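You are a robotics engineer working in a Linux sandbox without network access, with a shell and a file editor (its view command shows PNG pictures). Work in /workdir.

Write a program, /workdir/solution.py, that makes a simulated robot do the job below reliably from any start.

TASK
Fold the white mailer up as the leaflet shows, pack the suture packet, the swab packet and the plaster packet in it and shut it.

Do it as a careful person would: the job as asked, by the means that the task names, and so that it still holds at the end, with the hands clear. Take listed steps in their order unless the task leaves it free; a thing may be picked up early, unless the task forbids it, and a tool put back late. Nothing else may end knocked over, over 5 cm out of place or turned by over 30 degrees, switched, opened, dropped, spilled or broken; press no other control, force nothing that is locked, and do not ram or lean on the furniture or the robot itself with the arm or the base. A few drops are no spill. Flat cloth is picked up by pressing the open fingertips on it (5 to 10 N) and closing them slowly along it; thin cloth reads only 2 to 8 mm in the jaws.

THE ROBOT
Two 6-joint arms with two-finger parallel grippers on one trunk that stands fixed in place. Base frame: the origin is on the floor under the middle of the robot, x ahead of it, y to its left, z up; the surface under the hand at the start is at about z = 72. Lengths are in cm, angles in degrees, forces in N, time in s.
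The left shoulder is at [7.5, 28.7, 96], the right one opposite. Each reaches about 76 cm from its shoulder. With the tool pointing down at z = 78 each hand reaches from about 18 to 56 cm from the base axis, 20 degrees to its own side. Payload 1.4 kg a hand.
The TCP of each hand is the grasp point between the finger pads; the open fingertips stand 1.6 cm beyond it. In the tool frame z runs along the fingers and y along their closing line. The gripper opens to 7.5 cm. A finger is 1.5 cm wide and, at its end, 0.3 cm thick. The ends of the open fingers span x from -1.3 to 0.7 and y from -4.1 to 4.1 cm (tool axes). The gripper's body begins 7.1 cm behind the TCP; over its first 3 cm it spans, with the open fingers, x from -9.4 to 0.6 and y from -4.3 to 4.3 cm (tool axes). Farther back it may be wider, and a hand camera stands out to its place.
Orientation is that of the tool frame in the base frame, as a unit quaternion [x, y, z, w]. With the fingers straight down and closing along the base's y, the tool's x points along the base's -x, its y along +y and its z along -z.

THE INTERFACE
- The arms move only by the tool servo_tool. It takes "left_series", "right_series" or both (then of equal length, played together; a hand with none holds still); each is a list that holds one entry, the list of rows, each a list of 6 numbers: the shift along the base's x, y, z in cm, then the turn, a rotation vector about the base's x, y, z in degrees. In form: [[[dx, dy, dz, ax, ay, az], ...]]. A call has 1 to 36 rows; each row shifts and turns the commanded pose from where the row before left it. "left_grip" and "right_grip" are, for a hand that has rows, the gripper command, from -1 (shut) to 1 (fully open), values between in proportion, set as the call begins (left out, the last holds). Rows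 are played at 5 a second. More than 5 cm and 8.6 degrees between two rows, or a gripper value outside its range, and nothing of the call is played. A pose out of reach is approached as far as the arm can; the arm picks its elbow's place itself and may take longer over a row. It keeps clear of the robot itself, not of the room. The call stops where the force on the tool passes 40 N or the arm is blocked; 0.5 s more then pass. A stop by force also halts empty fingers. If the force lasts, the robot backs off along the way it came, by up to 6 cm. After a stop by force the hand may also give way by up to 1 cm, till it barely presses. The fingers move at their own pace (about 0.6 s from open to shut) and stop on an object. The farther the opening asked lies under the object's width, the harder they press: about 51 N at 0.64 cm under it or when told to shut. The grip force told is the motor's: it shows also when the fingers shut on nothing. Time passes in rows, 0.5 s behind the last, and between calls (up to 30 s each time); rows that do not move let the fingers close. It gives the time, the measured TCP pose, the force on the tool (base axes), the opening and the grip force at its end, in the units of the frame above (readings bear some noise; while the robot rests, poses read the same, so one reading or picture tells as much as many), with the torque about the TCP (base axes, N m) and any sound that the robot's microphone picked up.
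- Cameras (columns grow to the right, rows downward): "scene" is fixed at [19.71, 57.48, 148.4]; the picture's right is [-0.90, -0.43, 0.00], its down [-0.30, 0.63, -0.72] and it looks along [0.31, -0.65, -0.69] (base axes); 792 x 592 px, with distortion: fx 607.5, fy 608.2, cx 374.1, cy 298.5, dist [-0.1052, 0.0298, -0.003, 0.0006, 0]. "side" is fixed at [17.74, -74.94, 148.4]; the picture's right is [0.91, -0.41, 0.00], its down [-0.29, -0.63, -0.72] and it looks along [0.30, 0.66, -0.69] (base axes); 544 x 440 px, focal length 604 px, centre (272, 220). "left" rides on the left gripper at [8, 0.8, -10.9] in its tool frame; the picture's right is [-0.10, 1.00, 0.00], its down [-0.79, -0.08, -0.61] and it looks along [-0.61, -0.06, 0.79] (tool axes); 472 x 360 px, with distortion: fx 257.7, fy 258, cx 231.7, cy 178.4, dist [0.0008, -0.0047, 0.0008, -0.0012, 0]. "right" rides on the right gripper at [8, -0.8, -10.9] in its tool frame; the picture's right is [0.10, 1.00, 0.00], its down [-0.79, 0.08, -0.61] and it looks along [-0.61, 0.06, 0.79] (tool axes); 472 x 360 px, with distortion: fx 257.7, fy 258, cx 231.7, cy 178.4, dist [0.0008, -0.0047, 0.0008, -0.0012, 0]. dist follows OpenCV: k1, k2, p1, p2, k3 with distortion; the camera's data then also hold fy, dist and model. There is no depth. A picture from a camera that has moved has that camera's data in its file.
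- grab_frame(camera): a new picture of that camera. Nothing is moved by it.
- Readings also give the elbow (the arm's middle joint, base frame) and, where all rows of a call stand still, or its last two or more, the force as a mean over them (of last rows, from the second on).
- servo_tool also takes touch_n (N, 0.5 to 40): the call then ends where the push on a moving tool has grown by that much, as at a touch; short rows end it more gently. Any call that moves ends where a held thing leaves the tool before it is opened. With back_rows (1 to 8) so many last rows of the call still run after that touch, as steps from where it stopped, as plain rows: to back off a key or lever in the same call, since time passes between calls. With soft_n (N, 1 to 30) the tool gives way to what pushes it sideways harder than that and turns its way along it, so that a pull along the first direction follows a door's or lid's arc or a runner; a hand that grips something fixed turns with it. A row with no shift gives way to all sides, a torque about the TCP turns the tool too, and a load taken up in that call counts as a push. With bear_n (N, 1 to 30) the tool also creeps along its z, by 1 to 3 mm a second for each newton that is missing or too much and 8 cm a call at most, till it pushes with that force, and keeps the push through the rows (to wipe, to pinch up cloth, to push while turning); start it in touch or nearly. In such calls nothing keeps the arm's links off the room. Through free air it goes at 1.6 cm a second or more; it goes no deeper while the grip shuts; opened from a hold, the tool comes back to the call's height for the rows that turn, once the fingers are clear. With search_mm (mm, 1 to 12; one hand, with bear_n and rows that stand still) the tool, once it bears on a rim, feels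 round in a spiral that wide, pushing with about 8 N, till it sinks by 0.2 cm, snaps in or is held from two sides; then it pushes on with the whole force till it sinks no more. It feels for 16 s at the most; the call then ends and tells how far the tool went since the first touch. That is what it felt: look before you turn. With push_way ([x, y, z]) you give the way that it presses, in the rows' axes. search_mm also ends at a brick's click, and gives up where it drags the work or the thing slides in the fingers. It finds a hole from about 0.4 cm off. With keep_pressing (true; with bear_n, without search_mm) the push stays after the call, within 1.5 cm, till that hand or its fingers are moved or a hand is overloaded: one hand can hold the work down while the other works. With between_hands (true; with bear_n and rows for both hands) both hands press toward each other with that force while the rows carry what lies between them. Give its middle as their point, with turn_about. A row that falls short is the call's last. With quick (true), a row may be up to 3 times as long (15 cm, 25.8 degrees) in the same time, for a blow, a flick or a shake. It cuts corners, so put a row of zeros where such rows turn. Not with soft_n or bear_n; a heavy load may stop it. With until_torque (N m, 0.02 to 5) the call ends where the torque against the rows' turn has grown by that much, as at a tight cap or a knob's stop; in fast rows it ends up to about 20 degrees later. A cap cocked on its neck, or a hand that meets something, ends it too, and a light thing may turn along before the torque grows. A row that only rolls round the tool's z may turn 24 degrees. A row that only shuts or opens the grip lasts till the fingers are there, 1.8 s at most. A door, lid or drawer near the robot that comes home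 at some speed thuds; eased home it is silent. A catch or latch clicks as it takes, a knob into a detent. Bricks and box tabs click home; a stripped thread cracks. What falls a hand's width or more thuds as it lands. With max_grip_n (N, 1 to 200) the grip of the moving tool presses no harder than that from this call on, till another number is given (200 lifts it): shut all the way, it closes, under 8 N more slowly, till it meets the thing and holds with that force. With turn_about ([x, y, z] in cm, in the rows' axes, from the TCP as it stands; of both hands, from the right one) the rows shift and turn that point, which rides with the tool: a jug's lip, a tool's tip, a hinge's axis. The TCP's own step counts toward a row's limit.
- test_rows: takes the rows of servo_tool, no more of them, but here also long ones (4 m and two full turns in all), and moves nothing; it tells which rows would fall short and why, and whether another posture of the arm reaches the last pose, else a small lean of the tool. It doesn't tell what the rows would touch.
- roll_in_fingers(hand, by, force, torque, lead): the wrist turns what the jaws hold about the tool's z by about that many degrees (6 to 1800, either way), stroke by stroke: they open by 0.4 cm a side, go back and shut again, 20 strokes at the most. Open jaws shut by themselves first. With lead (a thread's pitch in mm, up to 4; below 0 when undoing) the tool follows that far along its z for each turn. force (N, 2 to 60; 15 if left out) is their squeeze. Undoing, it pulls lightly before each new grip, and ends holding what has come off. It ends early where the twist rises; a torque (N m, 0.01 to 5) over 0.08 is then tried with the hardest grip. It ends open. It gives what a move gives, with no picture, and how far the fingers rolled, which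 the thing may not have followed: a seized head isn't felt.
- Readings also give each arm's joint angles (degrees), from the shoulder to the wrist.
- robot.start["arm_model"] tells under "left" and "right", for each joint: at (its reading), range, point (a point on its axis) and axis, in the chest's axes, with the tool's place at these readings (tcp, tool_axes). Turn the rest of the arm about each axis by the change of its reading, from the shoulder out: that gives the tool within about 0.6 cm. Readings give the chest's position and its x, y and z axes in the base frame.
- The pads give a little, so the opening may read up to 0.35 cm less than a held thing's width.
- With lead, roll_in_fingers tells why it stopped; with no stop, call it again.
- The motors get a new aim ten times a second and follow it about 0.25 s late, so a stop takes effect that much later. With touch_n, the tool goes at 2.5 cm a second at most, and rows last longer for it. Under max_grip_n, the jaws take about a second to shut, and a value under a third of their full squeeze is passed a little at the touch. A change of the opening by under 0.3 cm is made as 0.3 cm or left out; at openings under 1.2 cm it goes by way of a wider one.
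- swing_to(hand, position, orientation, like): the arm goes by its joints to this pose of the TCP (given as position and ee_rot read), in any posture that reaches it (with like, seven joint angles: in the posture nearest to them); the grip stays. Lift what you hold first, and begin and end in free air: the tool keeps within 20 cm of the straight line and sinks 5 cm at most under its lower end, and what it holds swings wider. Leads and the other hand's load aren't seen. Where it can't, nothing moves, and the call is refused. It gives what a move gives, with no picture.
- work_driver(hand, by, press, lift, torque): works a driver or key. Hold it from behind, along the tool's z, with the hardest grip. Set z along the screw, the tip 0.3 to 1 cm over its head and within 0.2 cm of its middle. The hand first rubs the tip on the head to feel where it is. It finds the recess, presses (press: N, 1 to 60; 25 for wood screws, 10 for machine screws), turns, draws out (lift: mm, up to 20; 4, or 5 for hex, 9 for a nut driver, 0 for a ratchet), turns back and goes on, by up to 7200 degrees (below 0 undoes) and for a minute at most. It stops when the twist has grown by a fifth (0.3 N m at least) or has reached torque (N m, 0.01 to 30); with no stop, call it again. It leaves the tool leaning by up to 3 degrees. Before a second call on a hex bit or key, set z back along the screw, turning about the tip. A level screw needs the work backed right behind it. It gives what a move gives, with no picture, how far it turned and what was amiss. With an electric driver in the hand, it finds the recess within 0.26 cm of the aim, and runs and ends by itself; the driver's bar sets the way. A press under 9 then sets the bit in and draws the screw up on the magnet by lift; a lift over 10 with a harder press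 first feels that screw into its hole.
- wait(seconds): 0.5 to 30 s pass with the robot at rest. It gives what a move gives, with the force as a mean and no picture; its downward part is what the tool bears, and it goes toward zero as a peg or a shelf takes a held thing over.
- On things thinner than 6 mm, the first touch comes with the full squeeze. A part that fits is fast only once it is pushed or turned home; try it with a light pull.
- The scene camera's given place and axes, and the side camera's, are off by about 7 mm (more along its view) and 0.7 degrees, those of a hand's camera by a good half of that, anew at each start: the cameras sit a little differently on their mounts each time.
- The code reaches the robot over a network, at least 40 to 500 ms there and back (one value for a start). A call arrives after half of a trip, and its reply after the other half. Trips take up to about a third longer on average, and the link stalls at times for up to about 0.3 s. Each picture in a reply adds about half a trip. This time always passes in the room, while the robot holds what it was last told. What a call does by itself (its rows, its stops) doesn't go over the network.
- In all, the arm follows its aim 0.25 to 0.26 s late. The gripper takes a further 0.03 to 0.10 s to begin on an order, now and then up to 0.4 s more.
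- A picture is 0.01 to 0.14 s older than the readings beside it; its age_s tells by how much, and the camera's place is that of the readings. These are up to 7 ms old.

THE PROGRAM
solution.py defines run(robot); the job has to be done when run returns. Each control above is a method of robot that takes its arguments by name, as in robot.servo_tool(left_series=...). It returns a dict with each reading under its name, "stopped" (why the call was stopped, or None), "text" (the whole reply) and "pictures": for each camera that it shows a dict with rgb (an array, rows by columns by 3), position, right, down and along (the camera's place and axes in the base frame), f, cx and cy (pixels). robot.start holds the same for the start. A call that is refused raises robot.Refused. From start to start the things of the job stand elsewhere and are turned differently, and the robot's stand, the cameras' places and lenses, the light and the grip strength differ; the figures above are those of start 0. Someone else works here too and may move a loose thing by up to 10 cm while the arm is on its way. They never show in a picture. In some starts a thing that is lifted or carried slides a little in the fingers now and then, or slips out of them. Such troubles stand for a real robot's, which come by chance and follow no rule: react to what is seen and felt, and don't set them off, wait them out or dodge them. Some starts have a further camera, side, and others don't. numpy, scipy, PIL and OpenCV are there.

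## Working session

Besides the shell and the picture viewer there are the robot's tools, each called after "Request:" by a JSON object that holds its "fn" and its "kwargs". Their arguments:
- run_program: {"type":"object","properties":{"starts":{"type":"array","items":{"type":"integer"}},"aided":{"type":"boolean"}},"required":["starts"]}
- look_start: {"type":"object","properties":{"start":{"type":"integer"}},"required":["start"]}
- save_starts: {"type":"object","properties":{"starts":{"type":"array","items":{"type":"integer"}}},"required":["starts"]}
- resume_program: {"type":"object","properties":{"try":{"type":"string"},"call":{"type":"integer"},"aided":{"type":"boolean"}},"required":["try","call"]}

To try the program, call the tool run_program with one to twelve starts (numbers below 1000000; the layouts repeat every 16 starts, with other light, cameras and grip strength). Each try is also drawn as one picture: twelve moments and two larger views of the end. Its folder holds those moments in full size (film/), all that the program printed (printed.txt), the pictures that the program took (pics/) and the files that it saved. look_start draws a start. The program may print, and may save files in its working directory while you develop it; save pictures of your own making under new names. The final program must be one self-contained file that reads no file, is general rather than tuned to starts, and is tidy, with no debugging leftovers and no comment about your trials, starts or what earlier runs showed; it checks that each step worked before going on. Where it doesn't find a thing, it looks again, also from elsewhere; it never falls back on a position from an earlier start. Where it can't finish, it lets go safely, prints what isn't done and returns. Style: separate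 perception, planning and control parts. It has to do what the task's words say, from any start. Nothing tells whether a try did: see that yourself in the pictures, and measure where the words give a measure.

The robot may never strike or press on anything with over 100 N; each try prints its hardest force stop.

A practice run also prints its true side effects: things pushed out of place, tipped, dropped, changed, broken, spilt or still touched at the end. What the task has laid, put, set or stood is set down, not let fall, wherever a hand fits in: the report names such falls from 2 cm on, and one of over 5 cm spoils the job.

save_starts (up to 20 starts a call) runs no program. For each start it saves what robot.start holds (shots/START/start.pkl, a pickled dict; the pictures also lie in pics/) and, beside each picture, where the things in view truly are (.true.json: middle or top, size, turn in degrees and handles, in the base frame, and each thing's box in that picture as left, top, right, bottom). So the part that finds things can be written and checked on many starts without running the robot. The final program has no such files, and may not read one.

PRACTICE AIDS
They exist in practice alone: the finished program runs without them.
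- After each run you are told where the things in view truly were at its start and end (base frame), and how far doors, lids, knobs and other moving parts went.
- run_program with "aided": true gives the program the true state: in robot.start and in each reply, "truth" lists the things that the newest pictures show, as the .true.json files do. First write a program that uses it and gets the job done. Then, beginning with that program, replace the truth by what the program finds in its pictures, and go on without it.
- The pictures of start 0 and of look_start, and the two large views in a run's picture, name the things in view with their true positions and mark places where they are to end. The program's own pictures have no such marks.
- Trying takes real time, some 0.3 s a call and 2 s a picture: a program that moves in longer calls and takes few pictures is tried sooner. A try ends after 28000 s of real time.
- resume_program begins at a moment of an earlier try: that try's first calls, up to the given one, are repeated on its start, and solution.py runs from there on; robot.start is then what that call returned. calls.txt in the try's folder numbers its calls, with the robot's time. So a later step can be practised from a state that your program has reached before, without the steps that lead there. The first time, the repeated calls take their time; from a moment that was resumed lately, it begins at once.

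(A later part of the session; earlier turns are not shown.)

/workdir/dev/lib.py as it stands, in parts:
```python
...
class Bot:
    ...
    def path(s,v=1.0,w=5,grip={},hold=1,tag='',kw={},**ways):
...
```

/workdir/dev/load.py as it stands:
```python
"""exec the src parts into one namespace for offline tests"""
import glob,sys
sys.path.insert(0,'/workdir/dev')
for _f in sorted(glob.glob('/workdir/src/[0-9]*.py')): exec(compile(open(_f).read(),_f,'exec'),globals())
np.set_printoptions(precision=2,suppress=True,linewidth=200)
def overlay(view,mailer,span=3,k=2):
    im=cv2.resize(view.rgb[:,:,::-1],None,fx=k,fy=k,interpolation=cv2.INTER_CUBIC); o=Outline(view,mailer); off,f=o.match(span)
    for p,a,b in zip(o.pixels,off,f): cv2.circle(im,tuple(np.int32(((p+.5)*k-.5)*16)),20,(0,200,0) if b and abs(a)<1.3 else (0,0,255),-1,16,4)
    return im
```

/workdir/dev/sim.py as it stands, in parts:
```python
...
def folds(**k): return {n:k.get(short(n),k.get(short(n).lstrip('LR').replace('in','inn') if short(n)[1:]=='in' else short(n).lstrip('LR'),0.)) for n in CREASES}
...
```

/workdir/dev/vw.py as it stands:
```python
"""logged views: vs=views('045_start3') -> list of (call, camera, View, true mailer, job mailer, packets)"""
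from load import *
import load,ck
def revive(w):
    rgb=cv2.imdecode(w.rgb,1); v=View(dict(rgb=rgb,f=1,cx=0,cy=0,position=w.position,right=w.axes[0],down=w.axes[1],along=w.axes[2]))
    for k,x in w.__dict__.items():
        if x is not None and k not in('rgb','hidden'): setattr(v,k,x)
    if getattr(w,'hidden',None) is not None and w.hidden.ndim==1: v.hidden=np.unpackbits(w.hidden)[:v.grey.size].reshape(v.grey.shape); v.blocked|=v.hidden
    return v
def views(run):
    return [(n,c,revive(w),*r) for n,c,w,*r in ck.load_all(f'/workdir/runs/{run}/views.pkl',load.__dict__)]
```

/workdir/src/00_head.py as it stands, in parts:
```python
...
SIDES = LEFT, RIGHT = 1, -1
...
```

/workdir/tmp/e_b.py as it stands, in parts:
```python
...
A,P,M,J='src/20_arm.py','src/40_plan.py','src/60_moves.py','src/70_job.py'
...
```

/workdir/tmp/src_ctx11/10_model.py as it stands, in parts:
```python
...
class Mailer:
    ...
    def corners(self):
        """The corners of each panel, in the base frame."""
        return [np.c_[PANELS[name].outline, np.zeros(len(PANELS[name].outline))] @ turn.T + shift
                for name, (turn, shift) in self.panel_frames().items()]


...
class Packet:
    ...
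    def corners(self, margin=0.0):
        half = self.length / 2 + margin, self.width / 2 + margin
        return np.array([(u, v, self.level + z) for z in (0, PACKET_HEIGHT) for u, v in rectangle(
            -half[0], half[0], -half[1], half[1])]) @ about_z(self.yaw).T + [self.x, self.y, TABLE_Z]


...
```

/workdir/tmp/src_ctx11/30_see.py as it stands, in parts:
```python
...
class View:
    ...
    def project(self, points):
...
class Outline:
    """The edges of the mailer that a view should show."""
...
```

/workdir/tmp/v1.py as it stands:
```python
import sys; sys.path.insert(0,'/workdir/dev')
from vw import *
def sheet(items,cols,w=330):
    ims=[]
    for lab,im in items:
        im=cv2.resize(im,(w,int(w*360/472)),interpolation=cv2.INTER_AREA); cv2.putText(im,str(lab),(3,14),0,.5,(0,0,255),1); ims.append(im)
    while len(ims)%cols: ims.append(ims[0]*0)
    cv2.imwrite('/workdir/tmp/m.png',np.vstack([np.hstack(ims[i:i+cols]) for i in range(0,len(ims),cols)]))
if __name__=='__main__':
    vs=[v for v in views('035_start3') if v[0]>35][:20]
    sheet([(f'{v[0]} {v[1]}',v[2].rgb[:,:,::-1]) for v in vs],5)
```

```bash
cd /workdir/tmp; (timeout 550 python3 r3.py 3 w > o1.txt 2>&1 &  timeout 550 python3 r3.py 11 w > o2.txt 2>&1; wait); cat o1.txt o2.txt; cd ..; cd tmp; python3 - <<'EOF'
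import sys; sys.path.insert(0,'/workdir/dev')
import glob,os
for r in sorted(glob.glob('/workdir/runs/*/views.pkl')): print(r.split('/')[-2],os.path.getsize(r)//1000000,end='; ')
EOF
```

```text
3 t1005 x41 p13 swa->56,34 pin1,5.5,90,20 slide1>0 slide1>0 p13 p13 p13 {('lock_side_wall', 'fb3', 'fa3'): 1.3, ('lock_side_wall', 'fb2', 'fb3'): 1.3, ('lock_side_wall', 'fb2', 'fa2'): 1.4} box 9 ()
11 t993 x42 p13 sut->56,34 p13 swa->44,35 pin-1,-5.5,90,30 slide1>0 p13 p13 p13 {('lock_side_wall', 'fb3', 'fa3'): 1.3, ('lock_side_wall', 'fb3', 'fa2'): 1.3, ('lock_side_wall', 'fb2', 'fa3'): 1.4} box 9 ()
035_start3 10; 036_start3 0; 037_start3 0; 038_start3 1; 039_start3 9; 040_start3 0; 041_start3 1; 042_start3 5; 043_start3 6; 044_start3 17; 045_start3 2; 046_start3 3; 047_start3 2; 048_start3 3; 049_start1 55; 049_start11 24; 049_start14 14; 049_start4 17; 
```

```bash
cd /workdir/tmp; cat > v2.py <<'EOF'
from v1 import *
import pickle,glob
def brief(M): return ' '.join(f"{''.join(w[0] for w in n.split())}{v:.0f}" for n,v in M.folds.items() if abs(v)>3)
if __name__=='__main__':
  for r in ['049_start1','049_start4','049_start14','049_start11']:
    vs=views(r); print(r,len(vs))
    print(' '.join(f"{v[0]}{str(v[1])[:2]}" for v in vs if v[7] in('_true_survey','survey')))
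  vs=[v for v in views('049_start1') if v[7]=='_true_survey']
  sel=vs[6::4][:20]
  sheet([(f'{v[0]} {v[1]}',v[2].rgb[:,:,::-1]) for v in sel],4,420)
EOF
python3 v2.py
```

```text
049_start1 133
771 78-1 881 89-1 911 92-1 1011 102-1 1041 105-1 1141 115-1 1261 137-1 1481 149-1 1691 170-1 1841 185sc 1881 189-1 2031 204sc 2071 208-1 2221 223sc 2321 233sc 2361 237-1 238sc 2401 241-1 242sc 2511 252-1 253sc 2631 264sc 2711 272sc 2751 276-1 277sc 287-1 288sc 295-1 296sc 2991 300-1 301sc 309-1 310sc 312-1 313sc 315-1 316sc 325-1 326sc 3491 350-1 351sc 359-1 360sc 362-1 363sc 3881 389-1 390sc 3921 393-1 394sc 4031 404-1 405sc 413-1 414sc 416-1 417sc 419-1 420sc 422-1 423sc 4351 436-1 437sc 445-1 446sc 448-1 449sc 4631 464-1 465sc 473-1 474sc 476-1 477sc 5001 501-1 502sc
049_start4 55
891 90-1 1011 102-1 1041 105-1 1181 119-1 1211 122-1 1331 134-1 1361 137-1 1481 149-1
049_start14 47
751 76-1 871 88-1 901 91-1 1011 102-1 1041 105-1 1191 120-1 1221 123-1 1381 139-1
049_start11 77
721 73-1 1081 109-1 1441 145-1 1661 167-1
```

View /workdir/tmp/m.png

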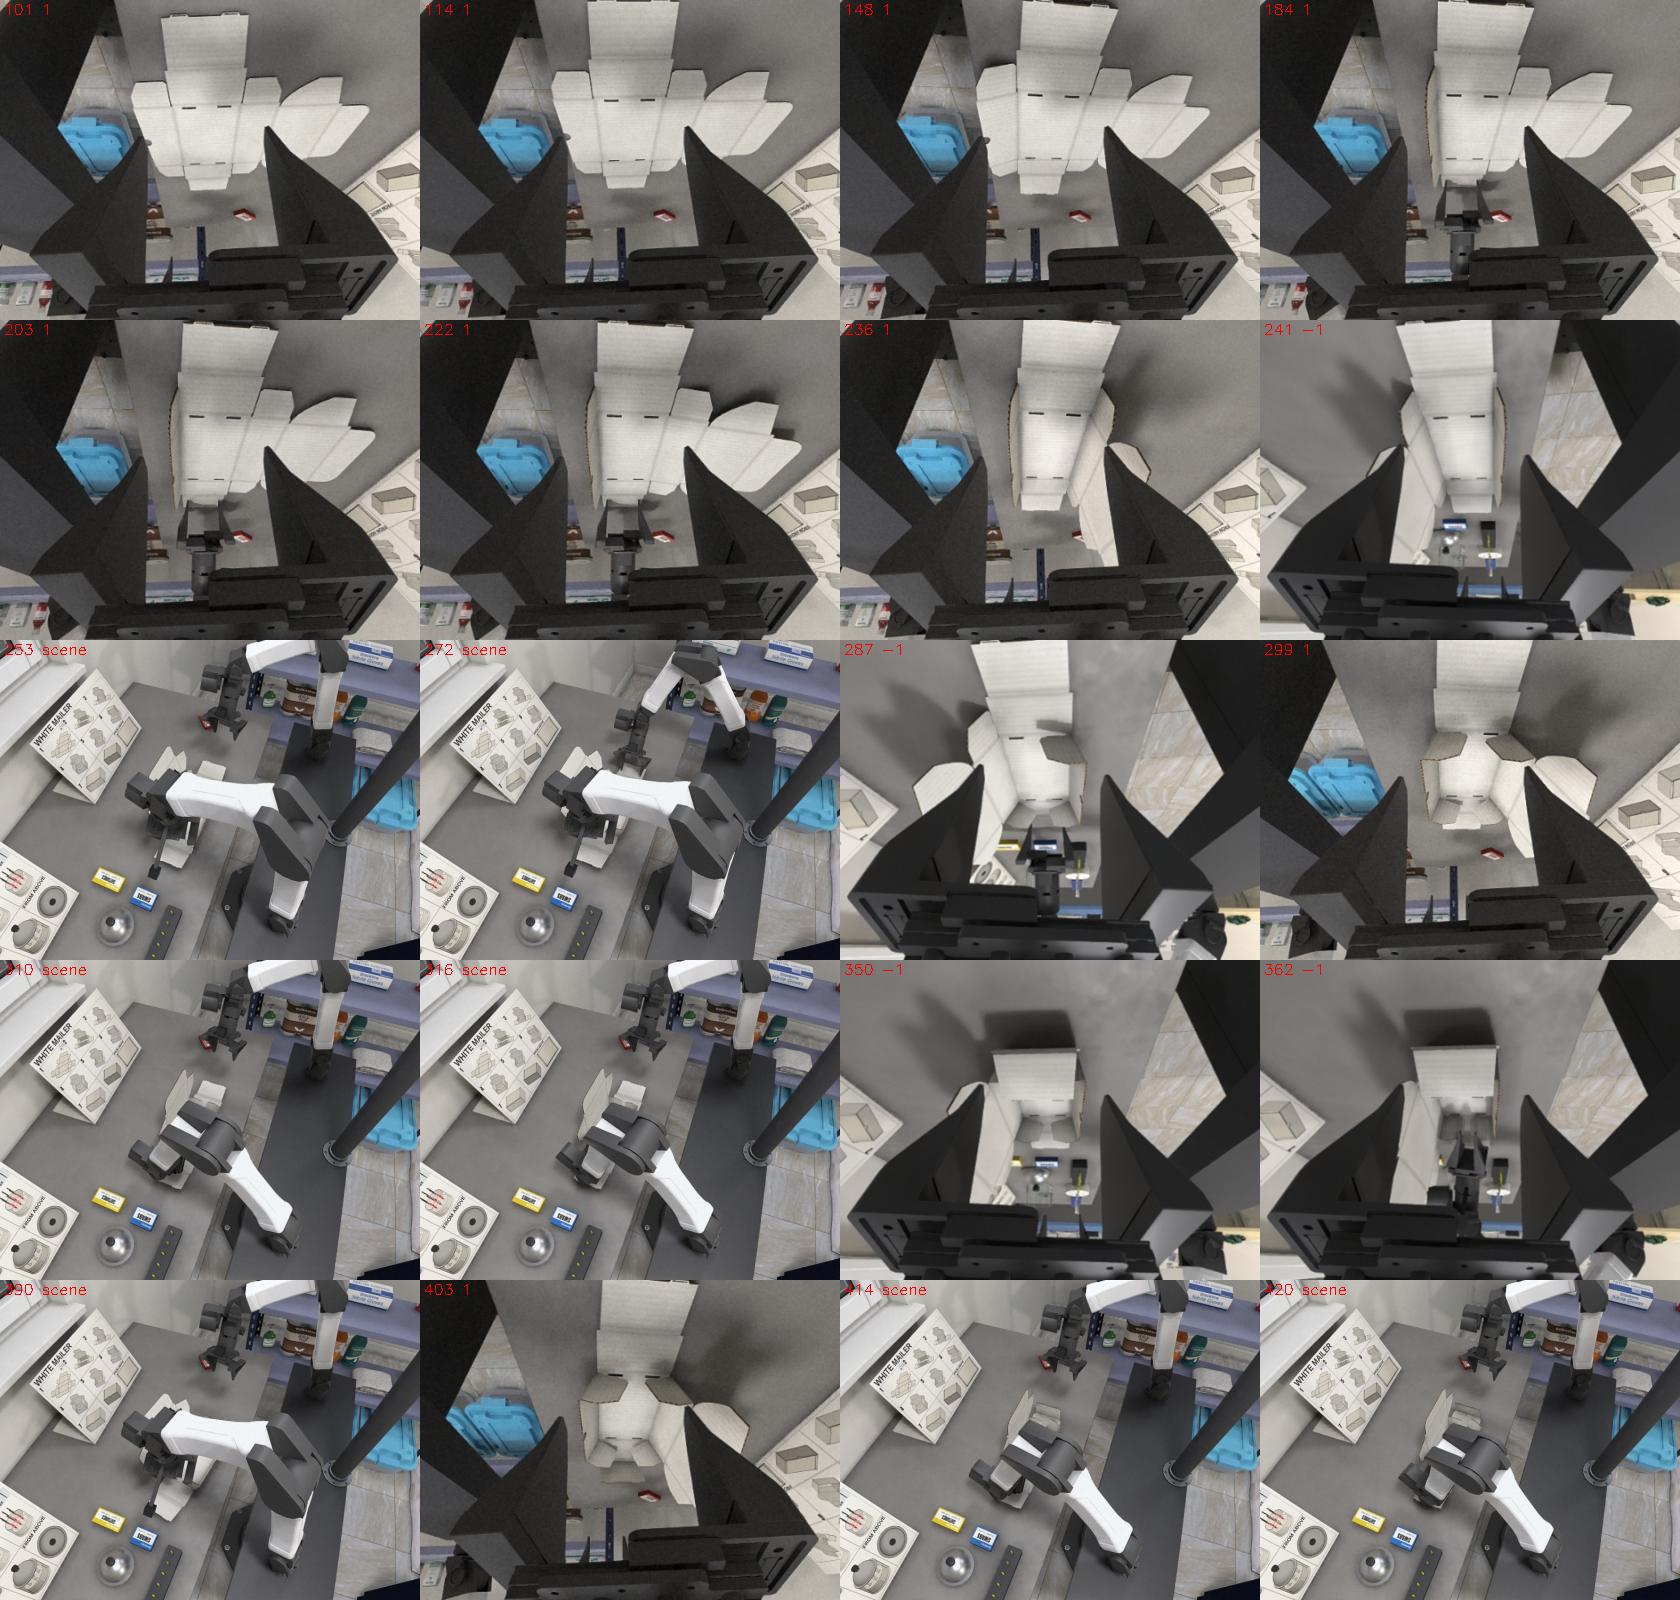

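```bash
cd /workdir/tmp; cat > v3.py <<'EOF'
from v2 import *
sel=[]
for r in ['042_start3','043_start3','044_start3','045_start3','046_start3','047_start3','048_start3']:
    vs=[v for v in views(r) if v[1] in SIDES]; print(r,' '.join(f"{v[0]}{'LR'[v[1]<0]}" for v in vs))
    if r>'044': sel+=[(r,v) for v in (vs if r>'045' else vs[-14::2])]
sel=sel[:20]
for r,v in sel: print(r[:3],v[0],v[1],brief(v[3]))
sheet([(f'{r[:3]} {v[0]} {v[1]}',v[2].rgb[:,:,::-1]) for r,v in sel],4,420)
EOF
python3 v3.py | cut -c1-170
```

```text
042_start3 203L 204R 213L 214R 216L 217R 219L 220R 243R 244L 249L 250R 281L 282R
043_start3 203L 204R 213L 214R 216L 217R 219L 220R 222L 223R 244R 245L 250L 251R 280L 281R
044_start3 203L 204R 213L 214R 216L 217R 219L 220R 229R 250R 251L 256L 257R 271L 295L 296R 299R 311R 314L 326L 329L 341L 344L 345R 359L 367L 368R 382R 392L 393R 410L 411R
045_start3 359L 366L 367R 380R 389L 390R 406L 407R
046_start3 359L 366L 367R 380R 389L 390R 406L 407R 409R 412R 414R 417L 418R 420R
047_start3 359L 366L 367R 380R 384R 394L 411L 412R 414R
048_start3 359L 366L 367R 380R 384R 394L 399R 401R 403R 416L 417R 419R
044 314 1 fw89 bw89 lfe90 lbe90 low90 lwt82 liw97 rfe90 rbe90 row90 rwt81 riw98
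044 329 1 fw89 bw89 lfe90 lbe90 low90 lwt82 liw97 rfe90 rbe90 row90 rwt81 riw98
044 344 1 fw89 bw89 lfe90 lbe90 low90 lwt82 liw97 rfe90 rbe90 row90 rwt81 riw98
044 359 1 fw89 bw90 lfe90 lbe90 low90 lwt82 liw97 llw70 rfe90 rbe90 row90 rwt81 riw98
044 368 -1 fw89 bw90 lfe90 lbe90 low90 lwt82 liw97 llw70 rfe90 rbe90 row90 rwt81 riw98
044 392 1 fw90 bw90 tf43 lfe90 lbe90 low90 lwt82 liw97 llw70 rfe90 rbe90 row90 rwt81 riw98 rlw71
044 410 1 fw90 bw90 l4 tf91 lfe90 lbe90 low90 lwt89 liw90 llw69 rfe90 rbe90 row90 rwt89 riw91 rlw70
045 359 1 fw89 bw90 l5 tf6 lfe90 lbe90 low90 lwt82 liw97 llw94 rfe90 rbe90 row90 rwt81 riw98
045 366 1 fw89 bw90 lfe90 lbe90 low90 lwt82 liw97 llw94 rfe90 rbe90 row90 rwt81 riw98
045 367 -1 fw89 bw90 lfe90 lbe90 low90 lwt82 liw97 llw94 rfe90 rbe90 row90 rwt81 riw98
045 380 -1 fw89 bw90 tf4 lfe90 lbe90 low90 lwt82 liw97 llw94 rfe90 rbe90 row90 rwt81 riw98 rlw94
045 389 1 fw90 bw90 tf41 lfe90 lbe90 low90 lwt82 liw97 llw94 rfe90 rbe90 row90 rwt81 riw98 rlw94
045 390 -1 fw90 bw90 tf41 lfe90 lbe90 low90 lwt82 liw97 llw94 rfe90 rbe90 row90 rwt81 riw98 rlw94
045 406 1 fw90 bw91 l13 tf135 lfe90 lbe90 low90 lwt82 liw97 llw94 rfe90 rbe90 row90 rwt81 riw98 rlw94
045 407 -1 fw90 bw91 l13 tf135 lfe90 lbe90 low90 lwt82 liw97 llw94 rfe90 rbe90 row90 rwt81 riw98 rlw94
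046 359 1 fw89 bw90 l4 tf6 lfe90 lbe90 low90 lwt82 liw97 llw94 rfe90 rbe90 row90 rwt81 riw98
046 366 1 fw89 bw90 lfe90 lbe90 low90 lwt82 liw97 llw94 rfe90 rbe90 row90 rwt81 riw98
046 367 -1 fw89 bw90 lfe90 lbe90 low90 lwt82 liw97 llw94 rfe90 rbe90 row90 rwt81 riw98
046 380 -1 fw90 bw90 l3 tf5 lfe90 lbe90 low90 lwt82 liw97 llw94 rfe90 rbe90 row90 rwt81 riw98 rlw94
046 389 1 fw90 bw90 tf41 lfe90 lbe90 low90 lwt82 liw97 llw94 rfe90 rbe90 row90 rwt81 riw98 rlw94
```

View /workdir/tmp/m.png

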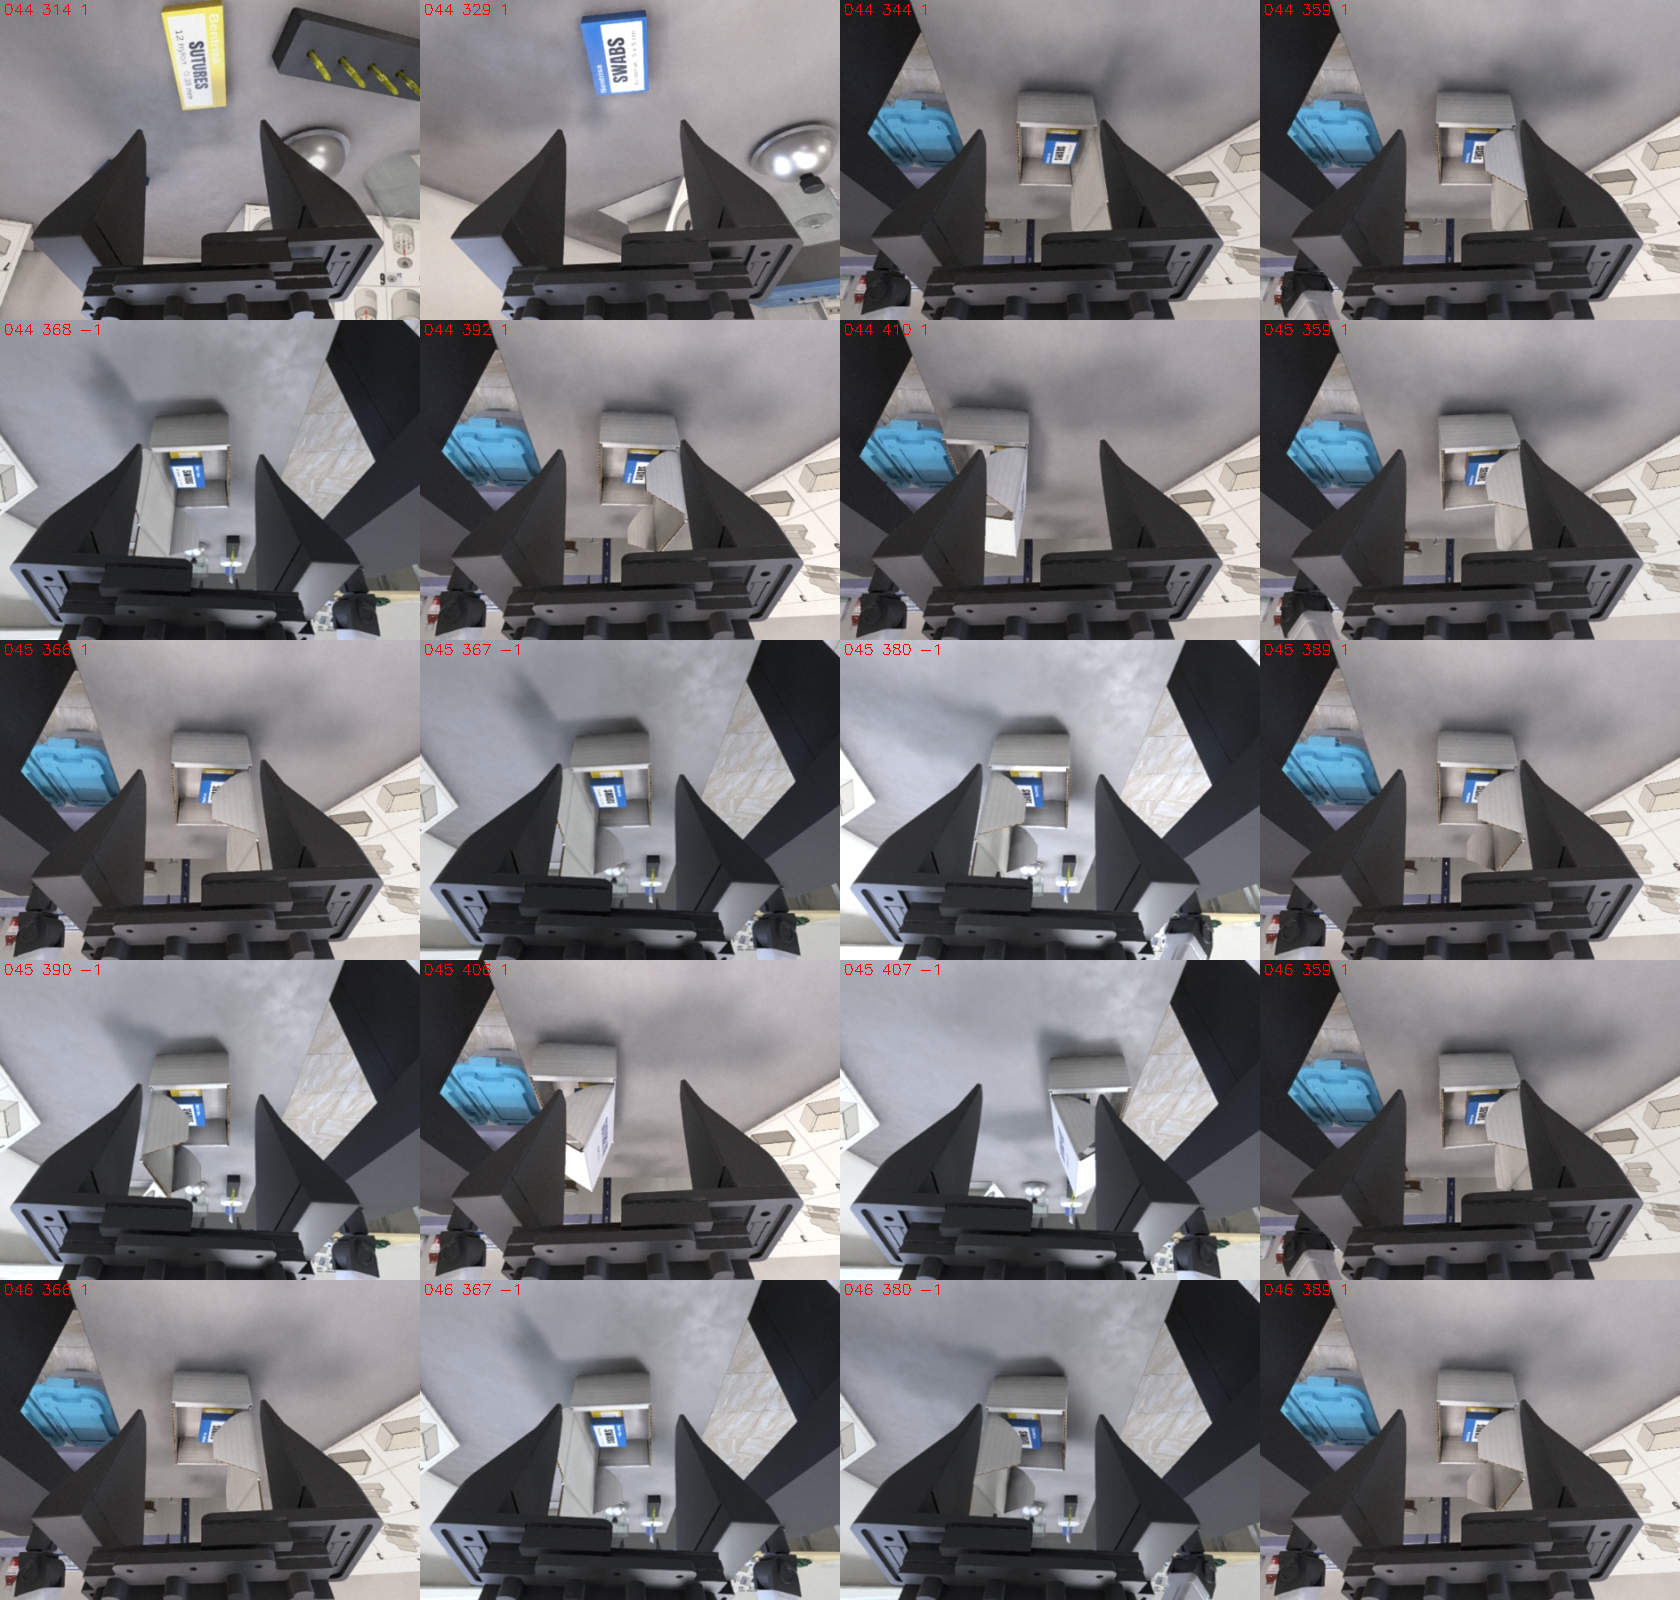

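```bash
cd /workdir/tmp; cat > tk.py <<'EOF'
"tracker prototype helpers"
import sys; sys.path.insert(0,'/workdir/dev')
from vw import *
import pickle,time,os
def brief(M,ref=None,thr=3): return ' '.join(f"{''.join(w[0] for w in n.split())}{v:.0f}" for n,v in M.folds.items() if abs(v-(ref.folds[n] if ref else 0))>thr)
def crop(view,M,im,k,pad=14):
    px=np.vstack([view.project(c) for c in M.corners()]); h,w=view.grey.shape
    a=np.clip(px.min(0)-pad,0,[w,h]).astype(int)*k; b=np.clip(px.max(0)+pad,0,[w,h]).astype(int)*k
    return im[a[1]:b[1],a[0]:b[0]]
def tile(ims,cols,w=420,h=420,f='/workdir/tmp/m.png'):
    out=[]
    for lab,im in ims:
        s=min(w/im.shape[1],h/im.shape[0]); im=cv2.resize(im,None,fx=s,fy=s,interpolation=cv2.INTER_AREA)[:h,:w]; t=np.zeros((h,w,3),np.uint8); t[:im.shape[0],:im.shape[1]]=im
        cv2.putText(t,str(lab),(3,14),0,.5,(0,0,255),1); out.append(t)
    while len(out)%cols: out.append(out[0]*0)
    cv2.imwrite(f,np.vstack([np.hstack(out[i:i+cols]) for i in range(0,len(out),cols)]))
EOF
cat > v4.py <<'EOF'
from tk import *
A={v[0]:v for v in views('049_start1')}; B={v[0]:v for v in views('045_start3')}; C={v[0]:v for v in views('048_start3')}
ims=[]
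for v in (A[299],A[350],B[389],C[417]):
    V,M=v[2],v[3]; k=4
    raw=cv2.resize(V.rgb[:,:,::-1],None,fx=k,fy=k,interpolation=cv2.INTER_CUBIC); ims.append((v[0],crop(V,M,raw,k)))
    g=np.array(np.gradient(V.grey)); m=(g**2).sum(0); print(np.median(np.sqrt(m[V.blocked==0]))); m=m/(m+3**2)
    im=cv2.resize(np.uint8(np.dstack([m*255]*3)),None,fx=k,fy=k,interpolation=cv2.INTER_CUBIC); o=Outline(V,M)
    for p in o.pixels: cv2.circle(im,tuple(np.int32(((p+.5)*k-.5)*16)),24,(0,0,255),-1,16,4)
    ims.append((brief(M),crop(V,M,im,k)))
tile(ims[::2]+ims[1::2],4,450,560)
EOF
python3 v4.py
```

```text
1.8435464
0.9809163
1.2468929
1.1019502
```

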